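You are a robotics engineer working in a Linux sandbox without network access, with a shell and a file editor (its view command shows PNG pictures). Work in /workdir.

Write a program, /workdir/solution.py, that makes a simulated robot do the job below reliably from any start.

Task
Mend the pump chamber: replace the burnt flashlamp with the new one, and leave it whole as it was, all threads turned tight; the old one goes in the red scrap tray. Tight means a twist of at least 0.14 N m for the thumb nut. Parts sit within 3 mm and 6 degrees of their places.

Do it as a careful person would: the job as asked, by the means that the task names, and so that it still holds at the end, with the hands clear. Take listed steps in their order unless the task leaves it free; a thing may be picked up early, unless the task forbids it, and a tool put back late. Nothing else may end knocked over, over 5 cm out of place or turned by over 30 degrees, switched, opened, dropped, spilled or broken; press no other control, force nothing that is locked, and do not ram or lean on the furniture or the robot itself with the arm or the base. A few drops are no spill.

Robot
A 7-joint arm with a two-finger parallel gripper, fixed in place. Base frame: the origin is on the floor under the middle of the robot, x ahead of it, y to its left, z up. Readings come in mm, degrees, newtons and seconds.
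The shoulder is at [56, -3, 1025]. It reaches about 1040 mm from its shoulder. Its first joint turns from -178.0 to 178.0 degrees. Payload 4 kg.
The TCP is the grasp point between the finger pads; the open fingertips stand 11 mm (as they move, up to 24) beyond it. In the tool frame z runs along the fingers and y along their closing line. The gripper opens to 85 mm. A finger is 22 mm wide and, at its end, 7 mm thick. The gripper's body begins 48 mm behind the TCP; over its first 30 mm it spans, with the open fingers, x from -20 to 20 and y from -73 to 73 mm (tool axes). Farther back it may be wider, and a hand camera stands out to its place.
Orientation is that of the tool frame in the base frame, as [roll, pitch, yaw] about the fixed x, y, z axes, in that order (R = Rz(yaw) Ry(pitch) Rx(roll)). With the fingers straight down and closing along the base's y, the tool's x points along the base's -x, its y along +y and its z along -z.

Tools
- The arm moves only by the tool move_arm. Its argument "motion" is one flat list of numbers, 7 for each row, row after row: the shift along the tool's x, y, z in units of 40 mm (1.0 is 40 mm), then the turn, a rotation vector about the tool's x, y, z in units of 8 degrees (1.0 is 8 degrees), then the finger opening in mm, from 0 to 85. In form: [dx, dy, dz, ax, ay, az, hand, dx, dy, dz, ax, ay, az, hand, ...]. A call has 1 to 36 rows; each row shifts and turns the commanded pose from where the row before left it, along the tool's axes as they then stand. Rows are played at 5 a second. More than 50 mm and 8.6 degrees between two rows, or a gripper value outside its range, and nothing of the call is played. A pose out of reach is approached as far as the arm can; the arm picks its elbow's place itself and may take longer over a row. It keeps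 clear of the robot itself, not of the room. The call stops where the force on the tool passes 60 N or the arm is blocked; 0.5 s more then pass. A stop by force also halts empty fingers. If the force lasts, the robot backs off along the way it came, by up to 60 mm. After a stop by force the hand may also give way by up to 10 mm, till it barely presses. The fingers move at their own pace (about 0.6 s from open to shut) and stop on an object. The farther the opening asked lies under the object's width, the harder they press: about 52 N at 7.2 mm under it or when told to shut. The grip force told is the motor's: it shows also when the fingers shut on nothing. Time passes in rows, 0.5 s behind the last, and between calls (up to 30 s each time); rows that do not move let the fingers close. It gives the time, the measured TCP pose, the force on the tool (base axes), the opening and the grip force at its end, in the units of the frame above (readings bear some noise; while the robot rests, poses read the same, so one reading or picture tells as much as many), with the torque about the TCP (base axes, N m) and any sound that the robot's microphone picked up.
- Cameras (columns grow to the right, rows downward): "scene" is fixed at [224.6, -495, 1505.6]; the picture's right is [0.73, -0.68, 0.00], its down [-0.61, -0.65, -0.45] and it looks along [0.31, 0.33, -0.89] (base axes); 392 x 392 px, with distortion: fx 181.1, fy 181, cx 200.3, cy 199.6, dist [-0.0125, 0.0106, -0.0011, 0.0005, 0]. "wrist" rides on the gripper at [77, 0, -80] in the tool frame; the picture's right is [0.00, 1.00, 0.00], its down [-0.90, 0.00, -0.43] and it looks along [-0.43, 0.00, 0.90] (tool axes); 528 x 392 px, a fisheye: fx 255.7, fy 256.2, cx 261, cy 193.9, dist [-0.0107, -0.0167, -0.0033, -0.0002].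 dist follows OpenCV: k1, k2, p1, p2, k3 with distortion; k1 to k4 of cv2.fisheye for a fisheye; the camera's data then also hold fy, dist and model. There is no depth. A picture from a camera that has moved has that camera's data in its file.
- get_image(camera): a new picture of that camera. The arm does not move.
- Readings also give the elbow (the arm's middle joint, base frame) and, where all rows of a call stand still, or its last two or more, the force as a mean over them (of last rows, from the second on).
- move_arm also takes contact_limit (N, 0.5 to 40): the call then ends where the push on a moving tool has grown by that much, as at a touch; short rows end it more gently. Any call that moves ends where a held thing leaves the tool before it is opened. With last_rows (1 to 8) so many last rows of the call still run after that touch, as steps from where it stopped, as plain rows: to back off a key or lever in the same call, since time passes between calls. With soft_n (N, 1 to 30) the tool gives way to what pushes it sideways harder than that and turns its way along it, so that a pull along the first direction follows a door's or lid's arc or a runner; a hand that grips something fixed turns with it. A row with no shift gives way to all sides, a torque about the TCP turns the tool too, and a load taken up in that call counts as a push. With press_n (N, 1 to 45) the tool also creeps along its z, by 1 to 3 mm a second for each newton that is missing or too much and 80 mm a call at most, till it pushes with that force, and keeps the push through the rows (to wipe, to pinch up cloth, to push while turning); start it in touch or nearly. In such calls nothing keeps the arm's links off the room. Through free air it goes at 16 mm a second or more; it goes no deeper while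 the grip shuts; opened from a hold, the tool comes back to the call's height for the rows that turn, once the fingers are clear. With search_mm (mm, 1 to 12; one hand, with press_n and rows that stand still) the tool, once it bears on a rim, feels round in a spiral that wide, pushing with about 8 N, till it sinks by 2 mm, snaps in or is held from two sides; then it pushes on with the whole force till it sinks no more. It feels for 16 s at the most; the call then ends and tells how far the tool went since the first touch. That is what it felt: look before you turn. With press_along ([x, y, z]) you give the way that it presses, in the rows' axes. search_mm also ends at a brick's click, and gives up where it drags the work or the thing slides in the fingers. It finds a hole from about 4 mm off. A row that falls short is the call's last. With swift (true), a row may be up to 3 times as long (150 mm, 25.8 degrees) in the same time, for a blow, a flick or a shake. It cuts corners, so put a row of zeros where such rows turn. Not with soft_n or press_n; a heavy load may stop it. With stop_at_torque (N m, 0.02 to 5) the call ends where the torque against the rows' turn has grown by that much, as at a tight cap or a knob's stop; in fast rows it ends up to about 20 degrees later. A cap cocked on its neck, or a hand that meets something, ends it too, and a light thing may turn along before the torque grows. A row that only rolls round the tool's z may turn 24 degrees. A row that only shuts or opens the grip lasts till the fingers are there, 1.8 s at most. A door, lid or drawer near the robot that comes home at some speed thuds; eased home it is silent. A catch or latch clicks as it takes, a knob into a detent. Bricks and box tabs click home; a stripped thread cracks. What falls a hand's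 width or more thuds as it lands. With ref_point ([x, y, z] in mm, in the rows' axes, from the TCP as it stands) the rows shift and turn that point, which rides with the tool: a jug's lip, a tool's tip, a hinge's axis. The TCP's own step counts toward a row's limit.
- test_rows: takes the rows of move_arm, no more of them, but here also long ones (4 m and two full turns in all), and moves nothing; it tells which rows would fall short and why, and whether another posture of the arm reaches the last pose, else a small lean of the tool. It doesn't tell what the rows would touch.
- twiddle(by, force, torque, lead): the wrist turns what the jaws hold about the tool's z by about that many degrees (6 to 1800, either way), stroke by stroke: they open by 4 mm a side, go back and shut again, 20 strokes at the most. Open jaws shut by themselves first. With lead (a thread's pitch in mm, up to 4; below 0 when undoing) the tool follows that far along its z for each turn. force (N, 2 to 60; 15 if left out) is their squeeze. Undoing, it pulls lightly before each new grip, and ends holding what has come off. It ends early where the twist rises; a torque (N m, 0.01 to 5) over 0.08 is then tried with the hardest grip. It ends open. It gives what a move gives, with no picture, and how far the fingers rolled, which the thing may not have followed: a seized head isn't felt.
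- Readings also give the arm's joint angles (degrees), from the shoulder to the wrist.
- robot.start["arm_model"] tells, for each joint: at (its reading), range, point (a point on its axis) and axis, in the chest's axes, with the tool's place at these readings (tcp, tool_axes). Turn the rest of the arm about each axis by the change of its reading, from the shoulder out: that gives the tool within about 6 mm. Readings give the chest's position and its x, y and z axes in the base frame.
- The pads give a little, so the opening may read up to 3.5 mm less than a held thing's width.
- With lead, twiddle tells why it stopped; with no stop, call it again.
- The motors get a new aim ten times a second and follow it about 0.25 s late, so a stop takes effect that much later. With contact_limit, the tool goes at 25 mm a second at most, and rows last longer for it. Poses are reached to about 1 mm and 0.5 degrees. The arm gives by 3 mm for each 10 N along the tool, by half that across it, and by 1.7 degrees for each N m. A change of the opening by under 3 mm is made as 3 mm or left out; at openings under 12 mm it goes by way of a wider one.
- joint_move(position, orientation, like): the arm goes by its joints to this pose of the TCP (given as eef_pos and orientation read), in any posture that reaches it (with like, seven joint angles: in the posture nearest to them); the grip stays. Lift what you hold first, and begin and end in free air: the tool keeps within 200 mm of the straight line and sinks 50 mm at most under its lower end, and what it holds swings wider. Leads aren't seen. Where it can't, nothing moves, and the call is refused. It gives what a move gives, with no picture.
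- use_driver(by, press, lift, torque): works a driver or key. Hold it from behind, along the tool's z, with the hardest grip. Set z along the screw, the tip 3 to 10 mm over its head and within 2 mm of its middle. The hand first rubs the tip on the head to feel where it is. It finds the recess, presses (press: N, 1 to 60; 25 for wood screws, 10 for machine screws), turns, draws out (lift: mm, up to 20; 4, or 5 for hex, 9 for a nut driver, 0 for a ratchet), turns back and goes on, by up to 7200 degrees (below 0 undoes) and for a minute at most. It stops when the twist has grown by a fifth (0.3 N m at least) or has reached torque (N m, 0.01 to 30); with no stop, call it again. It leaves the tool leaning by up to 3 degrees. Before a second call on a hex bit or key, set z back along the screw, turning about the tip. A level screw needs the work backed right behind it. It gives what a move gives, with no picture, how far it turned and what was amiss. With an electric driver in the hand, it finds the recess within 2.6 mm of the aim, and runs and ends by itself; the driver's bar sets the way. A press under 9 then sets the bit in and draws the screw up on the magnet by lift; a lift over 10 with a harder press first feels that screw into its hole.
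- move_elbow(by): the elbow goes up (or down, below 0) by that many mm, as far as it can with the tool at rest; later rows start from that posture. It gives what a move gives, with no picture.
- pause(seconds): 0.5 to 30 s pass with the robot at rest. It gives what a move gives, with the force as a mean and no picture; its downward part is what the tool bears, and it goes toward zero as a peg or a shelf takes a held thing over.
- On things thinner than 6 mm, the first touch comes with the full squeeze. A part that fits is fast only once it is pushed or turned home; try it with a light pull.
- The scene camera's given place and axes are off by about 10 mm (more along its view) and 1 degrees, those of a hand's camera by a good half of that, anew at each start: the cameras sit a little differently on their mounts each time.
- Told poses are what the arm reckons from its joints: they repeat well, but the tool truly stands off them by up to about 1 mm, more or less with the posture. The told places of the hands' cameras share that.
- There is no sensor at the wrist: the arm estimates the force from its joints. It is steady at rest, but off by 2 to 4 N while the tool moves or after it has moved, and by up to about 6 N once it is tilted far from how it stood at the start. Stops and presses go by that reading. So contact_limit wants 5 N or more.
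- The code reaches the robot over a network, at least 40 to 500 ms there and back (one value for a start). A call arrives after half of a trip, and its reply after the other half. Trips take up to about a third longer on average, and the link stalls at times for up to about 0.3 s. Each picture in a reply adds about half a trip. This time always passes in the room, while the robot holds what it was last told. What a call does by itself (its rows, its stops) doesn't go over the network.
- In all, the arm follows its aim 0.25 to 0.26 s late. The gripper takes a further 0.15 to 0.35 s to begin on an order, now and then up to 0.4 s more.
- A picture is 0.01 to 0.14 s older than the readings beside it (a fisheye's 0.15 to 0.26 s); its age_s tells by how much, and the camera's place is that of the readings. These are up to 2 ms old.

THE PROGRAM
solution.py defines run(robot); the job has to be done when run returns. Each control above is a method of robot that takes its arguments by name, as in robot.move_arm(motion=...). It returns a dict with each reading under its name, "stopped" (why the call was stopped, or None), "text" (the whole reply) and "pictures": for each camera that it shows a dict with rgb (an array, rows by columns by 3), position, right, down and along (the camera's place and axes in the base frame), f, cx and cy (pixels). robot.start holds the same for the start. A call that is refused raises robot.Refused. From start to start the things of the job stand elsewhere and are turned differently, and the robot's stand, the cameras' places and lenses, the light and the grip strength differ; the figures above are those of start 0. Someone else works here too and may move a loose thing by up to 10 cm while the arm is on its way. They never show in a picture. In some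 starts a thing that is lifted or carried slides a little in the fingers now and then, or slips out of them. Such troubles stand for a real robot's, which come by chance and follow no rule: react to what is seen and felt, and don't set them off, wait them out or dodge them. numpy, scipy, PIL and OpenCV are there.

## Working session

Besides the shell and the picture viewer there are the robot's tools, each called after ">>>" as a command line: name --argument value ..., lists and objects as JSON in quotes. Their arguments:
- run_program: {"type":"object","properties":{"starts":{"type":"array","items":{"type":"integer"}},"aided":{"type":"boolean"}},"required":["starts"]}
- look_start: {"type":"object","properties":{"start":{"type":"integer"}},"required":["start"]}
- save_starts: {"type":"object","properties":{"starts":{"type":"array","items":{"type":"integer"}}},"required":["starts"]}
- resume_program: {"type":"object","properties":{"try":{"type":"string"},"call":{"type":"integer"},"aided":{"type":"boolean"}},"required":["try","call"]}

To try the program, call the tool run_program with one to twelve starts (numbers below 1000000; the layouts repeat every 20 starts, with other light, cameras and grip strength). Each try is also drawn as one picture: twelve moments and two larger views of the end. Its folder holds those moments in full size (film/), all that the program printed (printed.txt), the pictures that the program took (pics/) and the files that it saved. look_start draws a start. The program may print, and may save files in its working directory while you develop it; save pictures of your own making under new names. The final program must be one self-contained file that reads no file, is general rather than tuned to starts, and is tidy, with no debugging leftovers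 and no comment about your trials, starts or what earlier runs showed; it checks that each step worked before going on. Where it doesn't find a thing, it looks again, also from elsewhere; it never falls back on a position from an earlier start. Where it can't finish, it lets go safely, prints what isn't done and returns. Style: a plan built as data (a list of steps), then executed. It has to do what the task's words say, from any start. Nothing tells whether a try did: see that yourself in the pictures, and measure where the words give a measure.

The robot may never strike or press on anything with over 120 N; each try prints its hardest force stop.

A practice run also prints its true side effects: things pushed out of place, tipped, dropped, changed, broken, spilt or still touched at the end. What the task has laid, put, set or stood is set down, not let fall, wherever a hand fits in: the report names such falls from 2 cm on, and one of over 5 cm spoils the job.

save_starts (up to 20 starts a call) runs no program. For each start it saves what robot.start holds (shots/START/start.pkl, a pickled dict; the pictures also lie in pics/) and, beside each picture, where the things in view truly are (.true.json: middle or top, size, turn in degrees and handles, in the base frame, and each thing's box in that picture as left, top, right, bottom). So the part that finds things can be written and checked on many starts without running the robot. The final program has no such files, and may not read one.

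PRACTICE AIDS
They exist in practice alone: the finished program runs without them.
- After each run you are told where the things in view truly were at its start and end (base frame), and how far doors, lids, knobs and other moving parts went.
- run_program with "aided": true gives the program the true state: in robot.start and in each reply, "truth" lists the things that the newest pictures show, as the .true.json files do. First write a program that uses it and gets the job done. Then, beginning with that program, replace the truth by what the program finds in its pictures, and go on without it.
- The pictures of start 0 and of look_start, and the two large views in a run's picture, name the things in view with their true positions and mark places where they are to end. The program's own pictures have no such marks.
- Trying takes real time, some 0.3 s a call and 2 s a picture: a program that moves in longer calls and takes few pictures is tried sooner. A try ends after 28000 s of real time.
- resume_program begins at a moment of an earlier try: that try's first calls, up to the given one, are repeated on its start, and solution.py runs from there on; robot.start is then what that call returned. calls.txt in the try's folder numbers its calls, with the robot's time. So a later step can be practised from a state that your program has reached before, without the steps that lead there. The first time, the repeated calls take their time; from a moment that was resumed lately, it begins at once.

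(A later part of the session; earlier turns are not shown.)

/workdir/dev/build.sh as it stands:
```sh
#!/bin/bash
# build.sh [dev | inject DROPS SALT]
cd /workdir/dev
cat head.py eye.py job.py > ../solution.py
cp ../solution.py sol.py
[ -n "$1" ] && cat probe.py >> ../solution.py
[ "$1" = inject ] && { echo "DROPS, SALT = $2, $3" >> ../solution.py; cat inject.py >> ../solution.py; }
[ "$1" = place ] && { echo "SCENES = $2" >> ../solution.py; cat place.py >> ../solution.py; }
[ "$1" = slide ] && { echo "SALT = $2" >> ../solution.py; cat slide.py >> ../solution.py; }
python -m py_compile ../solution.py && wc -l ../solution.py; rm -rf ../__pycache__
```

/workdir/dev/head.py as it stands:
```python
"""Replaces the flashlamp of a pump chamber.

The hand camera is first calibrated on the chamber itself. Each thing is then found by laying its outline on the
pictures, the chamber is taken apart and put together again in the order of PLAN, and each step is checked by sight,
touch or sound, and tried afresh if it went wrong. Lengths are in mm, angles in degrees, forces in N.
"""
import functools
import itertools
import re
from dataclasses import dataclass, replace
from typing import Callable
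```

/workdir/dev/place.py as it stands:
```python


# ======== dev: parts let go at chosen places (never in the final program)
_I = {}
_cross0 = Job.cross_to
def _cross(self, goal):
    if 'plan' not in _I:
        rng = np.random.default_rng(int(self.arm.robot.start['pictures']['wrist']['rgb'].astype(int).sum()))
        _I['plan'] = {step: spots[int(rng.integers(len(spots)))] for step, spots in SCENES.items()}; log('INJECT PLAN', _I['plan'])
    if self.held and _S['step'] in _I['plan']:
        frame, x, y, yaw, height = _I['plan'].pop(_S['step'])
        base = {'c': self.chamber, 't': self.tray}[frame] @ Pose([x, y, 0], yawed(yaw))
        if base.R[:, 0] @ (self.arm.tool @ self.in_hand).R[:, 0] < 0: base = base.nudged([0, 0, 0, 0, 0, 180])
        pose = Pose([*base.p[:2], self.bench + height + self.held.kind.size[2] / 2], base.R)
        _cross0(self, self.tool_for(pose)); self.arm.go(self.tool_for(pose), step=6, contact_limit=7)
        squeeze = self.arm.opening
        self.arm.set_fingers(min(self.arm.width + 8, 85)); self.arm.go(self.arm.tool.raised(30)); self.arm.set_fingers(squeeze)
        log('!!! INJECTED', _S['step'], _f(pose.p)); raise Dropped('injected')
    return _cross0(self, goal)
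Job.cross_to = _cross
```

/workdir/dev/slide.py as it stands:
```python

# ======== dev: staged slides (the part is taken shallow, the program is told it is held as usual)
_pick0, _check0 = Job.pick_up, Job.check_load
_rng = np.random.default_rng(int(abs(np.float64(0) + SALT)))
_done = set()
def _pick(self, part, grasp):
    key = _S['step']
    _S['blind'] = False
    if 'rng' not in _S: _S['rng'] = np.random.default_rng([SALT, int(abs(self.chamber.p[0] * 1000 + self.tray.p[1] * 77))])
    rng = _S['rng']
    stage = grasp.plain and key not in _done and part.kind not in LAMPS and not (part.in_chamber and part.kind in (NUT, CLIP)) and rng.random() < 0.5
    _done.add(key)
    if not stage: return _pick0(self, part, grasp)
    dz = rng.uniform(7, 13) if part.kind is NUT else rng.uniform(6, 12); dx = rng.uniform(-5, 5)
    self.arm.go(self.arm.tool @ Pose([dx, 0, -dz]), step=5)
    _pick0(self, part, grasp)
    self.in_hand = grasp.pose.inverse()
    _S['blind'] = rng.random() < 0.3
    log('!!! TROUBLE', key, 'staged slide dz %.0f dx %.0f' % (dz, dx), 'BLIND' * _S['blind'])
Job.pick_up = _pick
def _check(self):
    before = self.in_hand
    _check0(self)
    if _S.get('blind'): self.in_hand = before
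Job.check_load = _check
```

>>> resume_program --try "034_start452" --call 384 --aided true

```text
start 452: the program ran to its end; ended at 2132 s after 807 calls; force stops 0; side effects: none; picture: runs/035_start452/film.png
truly, at the start (base frame, mm): new flashlamp middle [533.0, -176.0, 926.0], turned -84.0 degrees; chamber cover middle [660.0, 90.0, 950.0], turned -90.0 degrees; thumb nut middle [660.0, 189.0, 984.0], turned -90.0 degrees; red scrap tray top [671.0, -185.0, 904.0], turned -91.0 degrees
truly, at the end (base frame, mm): chamber cover middle [661.0, 90.0, 950.0], turned -90.0 degrees; thumb nut middle [660.0, 189.0, 984.0], turned 70.0 degrees; thumb nut middle [660.0, -9.0, 984.0], turned 66.0 degrees; burnt flashlamp middle [672.0, -183.0, 910.0], turned -91.0 degrees; red scrap tray top [671.0, -185.0, 904.0], turned -91.0 degrees; long steel post middle [770.0, -90.0, 952.0], turned -90.0 degrees; laser safety glasses middle [822.0, 70.0, 925.0], turned -80.0 degrees; scrap tray middle [671.0, -185.0, 911.0], turned -91.0 degrees; short steel post middle [840.0, -130.0, 940.0], turned -90.0 degrees; lamp rest middle [534.0, -176.0, 914.0], turned -84.0 degrees; grey glass filter middle [850.0, -221.0, 931.0], turned -90.0 degrees; filter rack middle [850.0, -250.0, 913.0], turned -90.0 degrees; red glass filter middle [850.0, -256.0, 931.0], turned -90.0 degrees; laser power knob middle [1014.0, 90.0, 955.0], turned to 135.0 degrees (shut 0.0, open 270.0); laser switch middle [1014.0, 170.0, 960.0], turned to 0.0 degrees (shut 0.0, open 90.0); filter wheel middle [1070.0, -132.0, 1028.0], turned to 0.0 degrees (shut 0.0, open 270.0)
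truly, parts that move: laser power knob turns from 0 (shut) to 270 (open) degrees: 135 at the start, 135 to 135 on the way, 135 at the end; laser switch turns from 0 (shut) to 90 (open) degrees: 0 at the start, 0 to 0 on the way, 0 at the end; filter wheel turns from 0 (shut) to 270 (open) degrees: 0 at the start, 0 to 0 on the way, 0 at the end; polariser lever turns from 0 (shut) to 90 (open) degrees: 0 at the start, 0 to 0 on the way, 0 at the end
```

```bash
cd /workdir && d=$(ls -dt runs/03[5-9]* | head -1); echo $d; sed 's/ sd 0\.0[0-9]*//; s/hand //; s/nut //' $d/log.txt | paste - - - | cut -c1-140; head -1 $d/log.txt; dev/build.sh dev
```

```text
runs/035_start452
left open 90.2 [83.0] T 0.235	shut 90.3 [82.0] T 0.348	undo 95.3 [82.0] T 0.358
undo 100.0 [86.0] T 0.064	undo 105.0 [91.0] T 0.375	undo 110.0 [96.0] T 0.303
undo 115.1 [100.0] T -0.003	undo 120.0 [105.0] T 0.231	undo 125.2 [111.0] T 0.247
undo 130.0 [115.0] T 0.232	do 126.1 [111.0] T 0.177	do 122.2 [108.0] T 0.012
do 118.1 [103.0] T 0.268	do 114.2 [100.0] T 0.074	do 110.2 [96.0] T 0.053
do 106.1 [92.0] T 0.153	do 102.2 [88.0] T 0.166	do 98.3 [84.0] T 0.266
do 94.5 [81.0] T 0.468	do 90.2 [78.0] T 0.327	do 86.5 [75.0] T 0.149
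do 82.2 [72.0] T 0.339	do 78.2 [72.0] T 0.184	do 74.3 [71.0] T 0.207
do 70.2 [71.0] T 0.261	do 66.0 [71.0] T 0.136	do 62.1 [72.0] T 0.091
do 58.2 [72.0] T 0.084	do 54.3 [72.0] T 0.294	do 50.5 [71.0] T 0.297
do 46.5 [70.0] T 0.118	do 42.3 [70.0] T 0.053	open 42.3 [70.0] T -0.017
[658.6, -8.5, 1000.9]	right open 89.8 [71.0] T 0.020	shut 89.7 [71.0] T -0.026
undo 94.7 [77.0] T -0.170	undo 99.6 [82.0] T 0.078	undo 104.9 [88.0] T -0.036
undo 109.8 [93.0] T -0.091	undo 114.6 [98.0] T 0.150	undo 119.8 [103.0] T 0.044
undo 124.8 [108.0] T 0.039	undo 129.8 [114.0] T 0.048	do 125.7 [109.0] T 0.088
do 121.8 [106.0] T 0.031	do 117.7 [102.0] T 0.051	do 113.7 [98.0] T 0.152
do 109.9 [94.0] T -0.092	do 105.8 [90.0] T -0.021	do 101.8 [87.0] T 0.021
do 97.9 [83.0] T 0.240	do 93.7 [79.0] T 0.005	do 89.9 [76.0] T 0.217
do 86.1 [73.0] T 0.213	do 82.0 [70.0] T 0.105	do 78.0 [68.0] T 0.167
do 74.0 [67.0] T 0.145	do 69.7 [67.0] T 0.013	do 66.2 [66.0] T 0.015
do 61.8 [67.0] T 0.121	do 57.6 [68.0] T 0.171	do 53.7 [68.0] T 0.028
do 50.0 [67.0] T 0.177	do 46.2 [66.0] T 0.154	do 42.0 [66.0] T 0.318
open 42.0 [66.0] T 0.016		
left open hand 90.2 nut [83.0] T 0.235 sd 0.005
1785 ../solution.py
```

```bash
cd /workdir
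for n in left right; do echo $n; for f in runs/03[023]_*/log.txt; do awk -v n="$n" '/=== STEP/{f=($0 ~ "put_on-" n "nut")} f&&/turn_nut/' $f | sed -E 's/.* w [0-9.]+ [0-9.]+ //; s/\[.fingers.*//' | grep -v '^ *$' | cut -c1-60 | tr '\n' '|'; echo; done | sort | uniq -c; done; ls runs | grep ^012; cut -c1-170 runs/012_*/log.txt 2>/dev/null | grep -iE "torque|yaw|T " | head -40
```

```text
left
     30 the twist at the wrist rose to the torque asked for |the twist at the wrist rose to the torque asked for |
      6 the twist at the wrist rose to the torque asked for |the twist at the wrist rose to the torque asked for |the twist at the wrist rose to the torque asked for |
right
     30 the twist at the wrist rose to the torque asked for |the twist at the wrist rose to the torque asked for |
      6 the twist at the wrist rose to the torque asked for |the twist at the wrist rose to the torque asked for |the twist at the wrist rose to the torque asked for |
012_start40
012_start41
012_start45
jm 7.7 [470.3, -39.9, 1185.3] [-179.8, -25.1, -0.1] F [0.5, -0.7, -0.4] T [-0.17, -0.11, 0.11] w 85.1 0.1  
        ('short steel post', (740.0, -230.0, 940.0), -90.0, 0) rel [ 269.7 -190.1 -245.3]
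go 11.5 [559.6, -10.4, 1049.9] [179.9, -0.3, -90.0] F [1.0, 0.7, 0.3] T [-0.38, -0.02, -0.23] w 35.6 0.0  
 12.6 [559.4, -8.2, 1034.0] [179.9, 0.2, -89.9] F [0.3, -0.1, 0.5] T [-0.19, -0.13, 0.05] w 35.6 0.1  
 14.2 [560.6, -8.1, 1009.9] [179.9, 0.2, -89.9] F [0.6, -0.2, 2.4] T [-0.21, -0.1, -0.26] w 35.6 0.1  
 15.3 [560.1, -8.1, 1010.4] [-179.8, -0.2, -90.0] F [0.8, 1.4, -1.5] T [-0.45, -0.05, -0.26] w 35.6 0.0  
E correct [0.1 0.1 0.4] [-179.8, -0.2, -90.0]
 16.4 [560.0, -8.1, 1010.1] [-179.8, -0.2, -90.0] F [0.7, 1.5, -1.4] T [-0.46, -0.04, -0.27] w 35.6 0.1  
E correct [-0.   0.1  0.1] [-179.8, -0.2, -90.0]
 17.6 [560.1, -8.2, 1010.1] [179.7, -0.1, -90.0] F [-1.3, -0.2, 0.1] T [-0.2, -0.35, -0.18] w 35.6 0.0  
E correct [ 0.1 -0.   0.1] [179.7, -0.1, -90.0]
 18.7 [559.9, -8.3, 1010.3] [-179.6, 0.2, -90.0] F [-1.3, 0.6, 0.7] T [-0.31, -0.38, -0.16] w 35.6 0.0  
E correct [-0.1 -0.1  0.3] [-179.6, 0.2, -90.0]
 19.9 [560.0, -8.2, 1010.2] [-179.7, 0.2, -90.0] F [-1.1, 0.6, 0.7] T [-0.31, -0.32, -0.15] w 35.6 0.1  
 21.0 [560.0, -8.2, 1010.2] [-179.7, 0.2, -90.0] F [-1.1, 0.6, 0.7] T [-0.31, -0.33, -0.16] w 35.6 0.1  
 22.1 [560.1, -8.0, 1007.6] [-179.7, 0.2, -90.0] F [0.2, 1.0, 3.0] T [-0.39, -0.22, -0.07] w 35.6 0.1  
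 23.3 [559.9, -9.3, 1006.1] [-179.7, 0.2, -90.0] F [0.5, 1.5, 1.2] T [-0.41, -0.06, 0.0] w 35.6 0.1  
 24.4 [559.4, -8.5, 1003.7] [-179.7, 0.2, -90.0] F [1.5, 0.1, 2.4] T [-0.23, 0.1, 0.02] w 35.6 0.0  
 25.5 [559.2, -8.7, 1002.1] [-179.7, 0.2, -90.0] F [-0.3, 0.3, 1.7] T [-0.22, -0.09, -0.01] w 35.6 0.1  
 26.6 [558.9, -8.0, 1035.2] [179.7, -0.1, -90.0] F [0.8, -0.6, 1.4] T [-0.24, -0.12, -0.01] w 35.6 0.1  
 28.2 [559.2, -8.6, 1009.7] [-179.7, 0.3, -90.0] F [1.3, -0.9, 1.7] T [-0.11, 0.12, -0.09] w 35.6 0.0  
 29.3 [558.0, -7.7, 1010.0] [179.6, -0.1, -90.0] F [1.1, 0.1, -0.5] T [-0.22, 0.12, -0.13] w 35.6 0.0  
E correct [-0.6  0.5  0. ] [179.6, -0.1, -90.0]
 30.4 [559.1, -8.0, 1009.5] [-179.9, -0.2, -90.0] F [-1.0, 1.4, -0.6] T [-0.37, -0.15, -0.12] w 35.6 0.0  
E correct [ 0.5  0.2 -0.5] [-179.9, -0.2, -90.0]
 31.6 [558.6, -7.9, 1009.9] [-179.9, -0.2, -90.0] F [-1.1, 0.7, 0.6] T [-0.27, -0.16, -0.15] w 35.6 0.0  
E correct [ 0.   0.3 -0.1] [-179.9, -0.2, -90.0]
 32.7 [558.1, -9.1, 1009.9] [-179.7, 0.2, -90.0] F [0.0, 0.3, -0.4] T [-0.12, -0.01, -0.07] w 35.6 0.2  
E correct [-0.5 -0.9 -0.1] [-179.7, 0.2, -90.0]
 33.9 [558.1, -9.1, 1009.9] [-179.7, 0.2, -90.0] F [0.2, 0.5, -0.4] T [-0.14, 0.03, -0.07] w 35.6 0.0  
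 35.0 [558.1, -9.1, 1009.9] [-179.7, 0.2, -90.0] F [0.1, 0.5, -0.4] T [-0.16, 0.01, -0.06] w 35.6 0.1  
 36.2 [558.2, -9.3, 1008.8] [-179.7, 0.2, -90.0] F [0.6, -0.2, 0.2] T [-0.09, 0.1, -0.08] w 35.6 0.0  
 37.3 [558.2, -9.2, 1006.8] [-179.8, 0.2, -90.0] F [0.5, -1.7, 1.0] T [0.08, 0.13, -0.01] w 35.6 0.1  
 38.5 [558.4, -9.3, 1004.4] [-179.8, 0.2, -90.0] F [0.6, 0.7, 1.2] T [-0.24, 0.03, -0.04] w 35.6 0.0  
 39.6 [558.5, -9.1, 1002.4] [-179.7, 0.2, -90.0] F [0.7, -0.9, -0.1] T [0.06, 0.11, 0.07] w 35.6 0.0  
 40.8 [558.9, -9.7, 1035.0] [179.8, 0.4, -90.0] F [-0.6, 1.3, -1.8] T [-0.38, -0.03, -0.17] w 35.6 0.0  
 42.3 [559.3, -11.3, 1011.1] [180.0, -0.2, -90.0] F [1.1, 0.1, -1.1] T [-0.27, 0.07, 0.11] w 35.6 0.1  
 43.4 [559.6, -10.1, 1009.7] [180.0, -0.2, -89.9] F [0.2, -0.7, -1.5] T [-0.15, -0.08, 0.07] w 35.6 0.1  
E correct [ 0.4  0.2 -0.3] [180.0, -0.2, -89.9]
 44.6 [558.7, -10.3, 1009.6] [-179.9, 0.1, -90.3] F [0.5, 1.6, -0.5] T [-0.51, 0.06, -0.08] w 35.6 0.1  
```

```bash
cd /workdir && wc -l dev/head.py dev/eye.py dev/job.py && cat dev/build.sh
```

```text
   12 dev/head.py
  435 dev/eye.py
 1281 dev/job.py
 1728 total
#!/bin/bash
# build.sh [dev | inject DROPS SALT]
cd /workdir/dev
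cat head.py eye.py job.py > ../solution.py
cp ../solution.py sol.py
[ -n "$1" ] && cat probe.py >> ../solution.py
[ "$1" = inject ] && { echo "DROPS, SALT = $2, $3" >> ../solution.py; cat inject.py >> ../solution.py; }
[ "$1" = place ] && { echo "SCENES = $2" >> ../solution.py; cat place.py >> ../solution.py; }
[ "$1" = slide ] && { echo "SALT = $2" >> ../solution.py; cat slide.py >> ../solution.py; }
python -m py_compile ../solution.py && wc -l ../solution.py; rm -rf ../__pycache__
```

```bash
cd /workdir && sed -n 1,420p dev/job.py
```

```text
# ---------------------------------------------------------------------------------------------------- the things


@dataclass(frozen=True, eq=False)
class Grasp:
    """A way to hold a part."""

    pose: Pose              # the tool, in the part's axes
    width: float            # the part's width between the fingers
    opening: float          # the fingers' opening to go round it
    squeeze: float          # the opening asked to hold it
    depth: float            # how far the hand has to back off to be clear of it
    plain: bool = False     # the grasp from above by which the part is taken out and put in
    risk: float = 0         # how much less sure it is than a deep, square grasp with wide fingers
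    slack: float = 7        # how much sooner than reckoned the part may come to bear when it is set down


@dataclass(frozen=True, eq=False)
class Kind:
    """A sort of thing. Its axes lie in its middle: x along it, z up. The fingers close along its y."""

    size: tuple
    solids: list
    colour: Callable        # how much a colour is its own
    grip: float = 0         # the TCP's height over its middle
    opening: float = 0
    squeeze: float = 0
    entry: float = 0        # how far over its seat it is clear of the chamber
    gate: float = 0         # how far over its seat the fit becomes close
    seated: float = 2.8     # up to how far over its seat it may first bear and still be in it
    carry: float = 0        # how far over the bench it is kept while it is carried, beyond the usual gap
    waist: float = 0        # how far along its z it is held when it has fallen over
    fallen: list = None     # its solids when it has fallen over, if it needs others then
    hollow: Solid = None    # a space within them that gives the fingers no hold
    round_about: int = None  # the axis about which it is round

    def sigma(self, *values):
        """How far a pose may be off along and about each axis; turns that change nothing are left out."""
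        sigma = np.array(values, float)
        if self.round_about is not None:
            sigma[3 + self.round_about] = 0
        return sigma

    def level_sigma(self, pose, shift, angle):
        """The same for a thing that can only have slid and turned on what bears it."""
        upward = pose.R[2] ** 2
        return self.sigma(*(shift + (0.3 - shift) * upward), *(angle * upward.round(2)))

    def alike(self, pose, other):
        """Whether the thing looks about the same in two poses."""
        along, _, up = (pose.R * other.R).sum(0)
        return np.linalg.norm(pose.p - other.p) < 8 and up > 0.95 and (self.round_about == 2 or abs(along) > 0.97)

    def laid_flat(self, pose, level):
        """A pose tipped onto the nearest face and set on a level."""
        axes = pose.squared_to(UP).R
        return Pose([*pose.p[:2], level + np.abs(axes[2]) @ self.size / 2], axes)

    def plain_grasp(self, angle=0, along=0):
        return Grasp(Pose([along, 0, self.grip], yawed(angle) @ DOWN), self.size[1], self.opening, self.squeeze,
                     self.size[2] / 2 + 36 - self.grip, plain=True, risk=abs(along) / 40)


def lamp_kind(glass, caps, colour, masks=()):
    solids = [rod(10, -55, 55, glass, 0), rod(12, -77, -55, caps, 0), rod(12, 55, 77, caps, 0), *masks]
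    return Kind((154, 12, 12), solids, colour,
                grip=20, opening=28, squeeze=6, entry=18, gate=6, seated=2, carry=15, round_about=0)


LABEL = box(85, 28, (24.2, 24.3), YELLOW)
NUT = Kind((22, 22, 21), [rod(20.6, -2.3, 10.2, GOLD), rod(12.4, -10.5, -2.3, GOLD), rod(6.2, 10.3, 10.4, DARK),
                          rod(6.2, -10.7, -10.6, DARK)], any_of(GOLD.mask, glare),
           grip=16.5, opening=36, squeeze=10, entry=18, gate=16, waist=3, round_about=2)
COVER = Kind((216, 57, 48), [box(216, 56.8, (23.9, 24), BLUE), LABEL], any_of(BLUE.mask, YELLOW.mask),
             grip=18, opening=72, squeeze=45, entry=72, gate=23,
             fallen=[box(216, 56.8, 48, BLUE), LABEL], hollow=box(180, 50, (-25, 21)))
HOOD = Kind((96, 40, 40), channel(95.1, 38.8, 39.1, 3.3, 2.1, GOLD), any_of(GOLD.mask, glare),
            grip=23, opening=52, squeeze=30, entry=42, gate=6)
CLIP = Kind((18, 32, 28), channel(17.2, 31.4, 27.6, 4.3, 11.5, COPPER), any_of(COPPER.mask, glare),
            grip=21, opening=44, squeeze=20, entry=20, gate=12, seated=4)
NEW_LAMP = lamp_kind(GLASS, STEEL, glassy, [rod(20, -80, -70, axis=0), rod(20, 70, 80, axis=0)])   # its ends show badly
OLD_LAMP = lamp_kind(SOOT, SOOT, sooty)
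TRAY = Kind((200, 90, 22), [box(199, 89, 22, RED)], RED.mask)
LAMPS = (NEW_LAMP, OLD_LAMP)

# The chamber's axes lie in the middle of its shut cover: x along it, y toward the robot.
PARTS = {
    "left nut": (NUT, (99, 0, 34.5)),
    "right nut": (NUT, (-99, 0, 34.5)),
    "cover": (COVER, (0, 0, 0)),
    "hood": (HOOD, (0, 0, -4)),
    "left clip": (CLIP, (65, 0, 4)),
    "right clip": (CLIP, (-65, 0, 4)),
    "burnt lamp": (OLD_LAMP, (0, 0, 0)),
    "new lamp": (NEW_LAMP, (0, 0, 0)),
}
SHUT_CHAMBER = COVER.solids + [rod(22, 24, 45, centre=(x, 0)) for x in (-99, 99)]

# What stands in the way, as x, y, length, width and top: in the axes of the chamber, of the tray and of the new lamp.
FIXTURES = [
    (0, 0, 227, 68, -24), (0, 0, 278, 50, -39), (0, -44, 76, 20, -32), (0, 0, 110, 24, -9),     # base, feet, pipes, bed
    (68.5, 0, 28, 24, 5), (-68.5, 0, 28, 24, 5), (99, 0, 7, 7, 47), (-99, 0, 7, 7, 47),         # holders, studs
    (-180, -110, 16, 16, 56), (-20, -165, 180, 160, 2), (-250, -350, 900, 400, 56),             # post, glasses, optics
]
TRAY_WALLS = [(0, 0, 200, 90, -7), (97, 0, 6, 90, 11), (-97, 0, 6, 90, 11), (0, 42, 200, 6, 11), (0, -42, 200, 6, 11)]
LAMP_REST = [(0, 0, 172, 52, -19), (70, 0, 28, 26, 4), (-70, 0, 28, 26, 4)]
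BENCH_LEVEL = -49.5                     # the bench top, in the chamber's axes
BENCH = ((-470, 125), (-100, 186))      # the stretch of it on which parts may be turned over
STORE = ((-470, 125), (-10, 186))       # the stretch of it on which parts are set aside
TRAY_FLOOR, REST_HEIGHT = 4, 19.5       # how far over the bench a lamp lies in the tray and on its rest
THREAD_LENGTH, THREAD_PITCH, NUT_TORQUE = 6, 1, 0.3
TRAVEL_HEIGHT = 112                     # over the bench, for the lowest point of the empty hand
TRAVEL_GAP = 15                         # between hand or load and what they pass over; a load may slide this far
LANES = (60, 85, 110)                   # how far in front of the chamber a load may be taken past it
SEEN = 0.42                             # the share of an outline that proves a thing to be there

LOOKOUTS = [(440, -20), (470, 50), (400, -280), (400, 240), (600, -20), (280, -20)]     # to seek the chamber from

# Places over the chamber from which the camera is calibrated: position, roll from the chamber's x, lean.
CALIBRATION_VIEWS = [
    ((0, 70, 150), 90, (0, 20, 0)), ((0, 20, 140), 45, (0, 0, 0)), ((30, 0, 105), 0, (0, 0, 0)),
    ((0, 40, 105), 90, (0, 0, 0)), ((-30, 0, 105), 180, (0, 0, 0)), ((-20, 0, 100), 90, (25, 10, 0)),
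    ((20, 0, 100), 90, (-25, 10, 0)), ((0, 70, 85), 90, (0, 35, 0)),
]
WORKING_VIEWS = [((x, 0, 92), 0, (0, 0, 0)) for x in (99, 20, -60)]

# A spiral of shifts at which a part is tried when it bears on something short of its seat.
NUDGES = [yawed(137.5 * k - 47.5) @ [0.4 * np.sqrt(k), 0, 0] for k in (0, *range(20))]


@dataclass(eq=False)
class Part:
    name: str
    kind: Kind
    seat: Pose = None       # its place in the chamber
    pose: Pose = None       # where it was last seen or set down
    home: Pose = None       # where it belongs when it is not in the chamber, if it has such a place
    lost: bool = False      # it is not at pose, only somewhere near
    handled: bool = False   # it has been in the fingers
    misses: tuple = ()      # the tool poses in which the fingers have failed to take it since it was last held

    @property
    def in_chamber(self):
        return np.linalg.norm((self.pose.p - self.seat.p)[:2]) < 10 and self.pose.tilt < 15

    @property
    def solids(self):
        return self.kind.fallen if self.kind.fallen and self.pose.tilt > 10 else self.kind.solids

    def doubt(self, grasp, pose):
        """How much a grasp of the part in a pose is like those that have failed."""
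        steps = [miss.step_to(pose @ grasp.pose) / [8, 8, 8, 15, 15, 15] for miss in self.misses]
        return sum(6 * np.exp(-step @ step) for step in steps)


class Trouble(Exception):
    """A step did not go as meant and has to be tried afresh."""


class Dropped(Trouble):
    """The held part has left the fingers."""


# ------------------------------------------------------------------------------------------------------- the arm

SHOULDER = np.array([60.0, 0.0, 1025.0])
UPPER_ARM, FOREARM, WRIST_BEHIND_TCP, WRIST_REACH = 420, 314, 310, 720
SURVEY_LEAN = (0, 25, 0)                # points the hand camera straight down


def hand_axes(roll, lean=(0, 0, 0)):
    return yawed(roll) @ DOWN @ turn(lean)


def bearing(position):
    x, y, _ = np.moveaxis(position - SHOULDER, -1, 0)
    return np.degrees(np.arctan2(y, x))


def roll_and_lean(tool, near):
    """A tool pose's roll, counted within half a turn of near, and its lean from straight down."""
    roll = (np.degrees(np.arctan2(-tool.R[0, 1], tool.R[1, 1])) - near + 180) % 360 + near - 180
    return np.r_[roll, Rotation.from_matrix(hand_axes(roll).T @ tool.R).as_rotvec(degrees=True)]


def overreach(tool):
    """How far a tool pose would have to come toward the robot to be within reach."""
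    wrist = tool.p - WRIST_BEHIND_TCP * tool.R[:, 2] - SHOULDER
    return np.hypot(wrist[..., 0], wrist[..., 1]) - np.sqrt(np.maximum(WRIST_REACH ** 2 - wrist[..., 2] ** 2, 0))


def within_reach(tool):
    wrist = tool.place([0, 0, -WRIST_BEHIND_TCP])
    return Pose(tool.p - yawed(bearing(wrist))[:, 0] * max(overreach(tool), 0), tool.R)


def comes_easily(tool):
    """Whether the arm comes down to a leaning tool pose with its elbow up and no joint near its end."""
    wrist = tool.raised(100).p - WRIST_BEHIND_TCP * tool.R[:, 2] - SHOULDER
    span, heading = np.minimum(np.linalg.norm(wrist, axis=-1), WRIST_REACH), bearing(wrist + SHOULDER)
    sag = np.arccos(np.clip((FOREARM ** 2 + span ** 2 - UPPER_ARM ** 2) / (2 * FOREARM * span), -1, 1))
    pitch, toward = np.arcsin(wrist[..., 2] / span) - sag, np.radians(heading)
    forearm = np.stack([np.cos(pitch) * np.cos(toward), np.cos(pitch) * np.sin(toward), np.sin(pitch)], -1)
    roll = (roll_and_lean(tool, 0)[0] - heading) % 360
    return (span > 350) & (overreach(tool.raised(45)) < 0) & (forearm @ tool.R[:, 2] > -0.35) & (abs(roll - 180) < 140)


@functools.lru_cache
def hand_points(opening, sweep=0):
    """Points all over the fingers, knuckles, body, camera and wrist, as they come in along the tool by sweep."""
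    half, tip = opening / 2, fingertip(opening - 16)
    pieces = [((-11, 11), (s * (half - 8), s * (half + 9)), (-14, tip), 6) for s in (-1, 1)]
    pieces += [((-20, 20), (-half - 33, half + 33), (-42, -14), 10), ((-24, 24), (-75, 75), (-85, -42), 12),
               ((25, 105), (-28, 28), (-105, -55), 12), ((-46, 46), (-46, 46), (-350, -85), 16)]
    return np.vstack([skin((x, y, (back - sweep * (back < -14), front)), cell) for x, y, (back, front), cell in pieces])


class Arm:
    def __init__(self, robot):
        self.robot, self.reply = robot, robot.start
        self.opening = 85.0         # the opening asked of the fingers
        self.mount = np.zeros(6)    # how the camera sits off its told place
        self.snaps = 0              # how many clips have been heard to snap

    @property
    def tool(self):
        axes = Rotation.from_euler("xyz", self.reply["orientation"], degrees=True).as_matrix()
        return Pose(self.reply["eef_pos"], axes)

    @property
    def width(self):
        return self.reply["grip_width"]

    @property
    def twisted(self):
        """Whether many turns of the hand have wound the shoulder round toward the end of its range."""
        first, _, third = self.reply["joint angles"][:3]
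        return abs(first) > 100 or abs(third) > 115

    def call(self, control, **arguments):
        """Runs one control and gives why it stopped ("" if it ran to its end)."""
        try:
            self.reply = getattr(self.robot, control)(**arguments)
        except self.robot.Refused as refusal:
            raise Trouble(f"the robot refused a move: {refusal}")
        self.snaps += any(line.startswith("heard") and "snap" in line for line in self.reply["text"].splitlines())
        stopped = self.reply["stopped"] or ""
        if "left the tool" in stopped:
            raise Dropped("it slipped out of the fingers")
        return stopped

    def look(self):
        picture = self.robot.get_image(camera="wrist")["pictures"]["wrist"]
        return Shot(picture, self.mount, self.tool, self.width)

    def play(self, rows, **options):
        """Plays rows of six with the opening asked. Tells whether a contact limit ended them."""
        for first in range(0, len(rows), 36):
            motion = [float(value) for row in rows[first:first + 36] for value in (*row, self.opening)]
            stopped = self.call("move_arm", motion=motion, **options)
            if "as much as was asked" in stopped:
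                return True
            if stopped:
                raise Trouble(f"the arm was {stopped}")
        return False

    def swing_to(self, position):
        """Goes by the joints, with the shoulder unwound, to where the camera looks straight down beside a position."""
        heading = float(bearing(np.array(position)))
        axes = Rotation.from_matrix(hand_axes(180 + heading, SURVEY_LEAN)).as_euler("xyz", degrees=True)
        self.call("joint_move", position=position, orientation=axes.tolist(), like=[heading, 0, 0, 70, 0, 80, 0])

    def line_to(self, goal, step, via=()):
        """The poses along straight moves. A large roll is made upright, and the way that the last joint allows."""
        tool = self.tool
        start = roll_and_lean(tool, 180 + bearing(tool.p) + self.reply["joint angles"][6])
        places, turns = [tool.p, *via, goal.p], [start, roll_and_lean(goal, start[0])]
        if abs(turns[1][0] - start[0]) > 20:
            end = roll_and_lean(goal, 180 + bearing(goal.p))
            turns = [start, start * [1, 0, 0, 0], end * [1, 0, 0, 0], end]
        count = 1 + int(np.ceil(max(run_along(places)[-1] / step, run_along(turns)[-1] / 8, 1)))
        return [Pose(position, hand_axes(angles[0], angles[1:]))
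                for position, angles in zip(spread_along(places, count), spread_along(turns, count))]

    def follow(self, poses, **options):
        rows = [a.step_to(b) / [40, 40, 40, 8, 8, 8] for a, b in zip(poses, poses[1:])]
        return self.play(rows + [np.zeros(6)], **options)

    def is_at(self, goal):
        return np.linalg.norm(self.tool.p - goal.p) < 4

    def go(self, goal, step=35.0, **options):
        """Moves straight to a tool pose, by step mm a row. Tells whether a contact limit stopped it short."""
        for _ in range(3):
            if self.follow(self.line_to(goal, step), **options):
                return True
            if self.is_at(goal):
                return False
            if options and "out of reach" not in self.reply["text"]:
                return True
        raise Trouble("a place is out of reach")

    def line_up(self, goal):
        """Repeats the last bit of a move until the tool stands closely on the goal."""
        for _ in range(3):
            if np.linalg.norm((self.tool.p - goal.p)[:2]) > 0.35:
                self.go(goal)

    def sink(self, depth, force):
        """Goes slowly straight down. Tells whether it touched with that force."""
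        row = np.r_[self.tool.R.T @ [0, 0, -2 / 40], 0, 0, 0]
        return self.play([row] * int(np.ceil(depth / 2)) + [np.zeros(6)], contact_limit=force)

    def drag(self, shifts, force):
        """Goes through small level shifts while it bears down with a force."""
        rows = [np.r_[self.tool.R.T @ shift / 40, 0, 0, 0] for shift in shifts]
        self.play([np.zeros(6)] * 3 + rows + [np.zeros(6)], press_n=force)

    def set_fingers(self, opening):
        self.opening = opening
        self.play([np.zeros(6)])


# --------------------------------------------------------------------------------------------- room on the bench


class Block:
    """An upright box about a pose (or about many places at once), from low to high over the pose's middle."""

    def __init__(self, pose, length, width, low, high=1000.0, shift=0.0):
        self.axes = yawed(pose.yaw)[:2, :2].T
        self.centre = pose.p[..., :2] + shift * self.axes[0]
        self.half = np.array([length, width]) / 2
        self.low, self.high = pose.p[..., 2].min() + low, pose.p[..., 2].max() + high

    def gap(self, other):
        if self.low >= other.high or other.low >= self.high:
            return np.inf
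        axes = np.vstack([self.axes, other.axes])
        spans = np.abs(axes @ self.axes.T) @ self.half + np.abs(axes @ other.axes.T) @ other.half
        return (np.abs((self.centre - other.centre) @ axes.T) - spans).max(-1)


class Relief:
    """A map of how high things stand on the bench, each widened by a margin."""

    CELL, CELLS = 2, 900

    def __init__(self, blocks, margin, centre, floor):
        self.corner = centre[:2] - self.CELL * self.CELLS / 2
        self.heights = np.full((self.CELLS, self.CELLS), floor, np.float32)
        for block in sorted(blocks, key=lambda block: block.high):
            corners = block.centre + ([[1, 1], [1, -1], [-1, -1], [-1, 1]] * (block.half + margin)) @ block.axes
            cv2.fillConvexPoly(self.heights, self.cells(corners), float(max(block.high, floor)))

    def cells(self, points):
        return ((points[..., :2] - self.corner) / self.CELL + 0.5).astype(np.int32)

    def headroom(self, points):
        """How far a set of points (or each of many sets) could sink."""
        cells = self.cells(points).clip(0, self.CELLS - 1)
        return (points[..., 2] - self.heights[cells[..., 1], cells[..., 0]]).min(-1)


class Room:
    """Tells how hemmed in the hand is among blocks that stand on a floor."""

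    CRAMPED, BLOCKED = 1.5, 4       # beyond these the hand would come close to something, or touch it

    def __init__(self, blocks, centre, floor):
        self.floor = floor
        self.tight, self.near, self.wide = [Relief(blocks, margin, centre, floor) for margin in (1.5, 5, 14)]

    def crowding(self, tool, opening):
        """A cost for coming in along the tool to a pose (or to each of many places) with the fingers so wide."""
        hand = hand_points(opening, sweep=80) @ tool.R.T
        hand = tool.p[..., None, :] + hand[hand[:, 2] < max(self.floor + TRAVEL_HEIGHT - tool.p[..., 2].min(), 0)]
        return (3 * np.maximum(0.5 - self.tight.headroom(hand), 0) + 0.08 * np.clip(2 - self.near.headroom(hand), 0, 20)
                + 0.03 * np.clip(4 - self.wide.headroom(hand), 0, 30))


def body_block(kind, pose):
    """The upright box round a thing, however it lies."""
    x, y, _ = pose.R[:, np.abs(pose.R[2]).round(1).argmin()]
    level = Pose(pose.p, yawed(np.degrees(np.arctan2(y, x))))
    length, width, height = np.abs(level.R.T @ pose.R) @ kind.size
    return Block(level, length, width, -height / 2, height / 2)


@functools.lru_cache
def body_points(kind, cell=10):
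    return skin([(-extent / 2, extent / 2) for extent in kind.size], cell)


def hand_blocks(kind, pose):
    """The room that the open hand takes round a part: fingertips, knuckles, body and camera."""
    return [Block(pose, 24, kind.opening + 26, kind.grip - 24), Block(pose, 40, kind.opening + 66, kind.grip + 14),
            Block(pose, 48, 150, kind.grip + 42), Block(pose, 80, 56, kind.grip + 55, shift=-65)]


def lamp_block(pose):
    """The room that has to be free to roll a lamp aside."""
    return Block(pose, 160, 52, -10)


def sight_block(kind, pose):
    """The room that has to be free for the camera to see a part's near end."""
    return Block(pose, 30, kind.size[1], 12 - kind.size[2] / 2, shift=-kind.size[0] / 2 - 10)


def least_gap(blocks, others):
    return functools.reduce(np.minimum, (block.gap(other) for block in blocks for other in others), 100.0)


# ------------------------------------------------------------------------------------ freeing and righting a part


@functools.lru_cache
```

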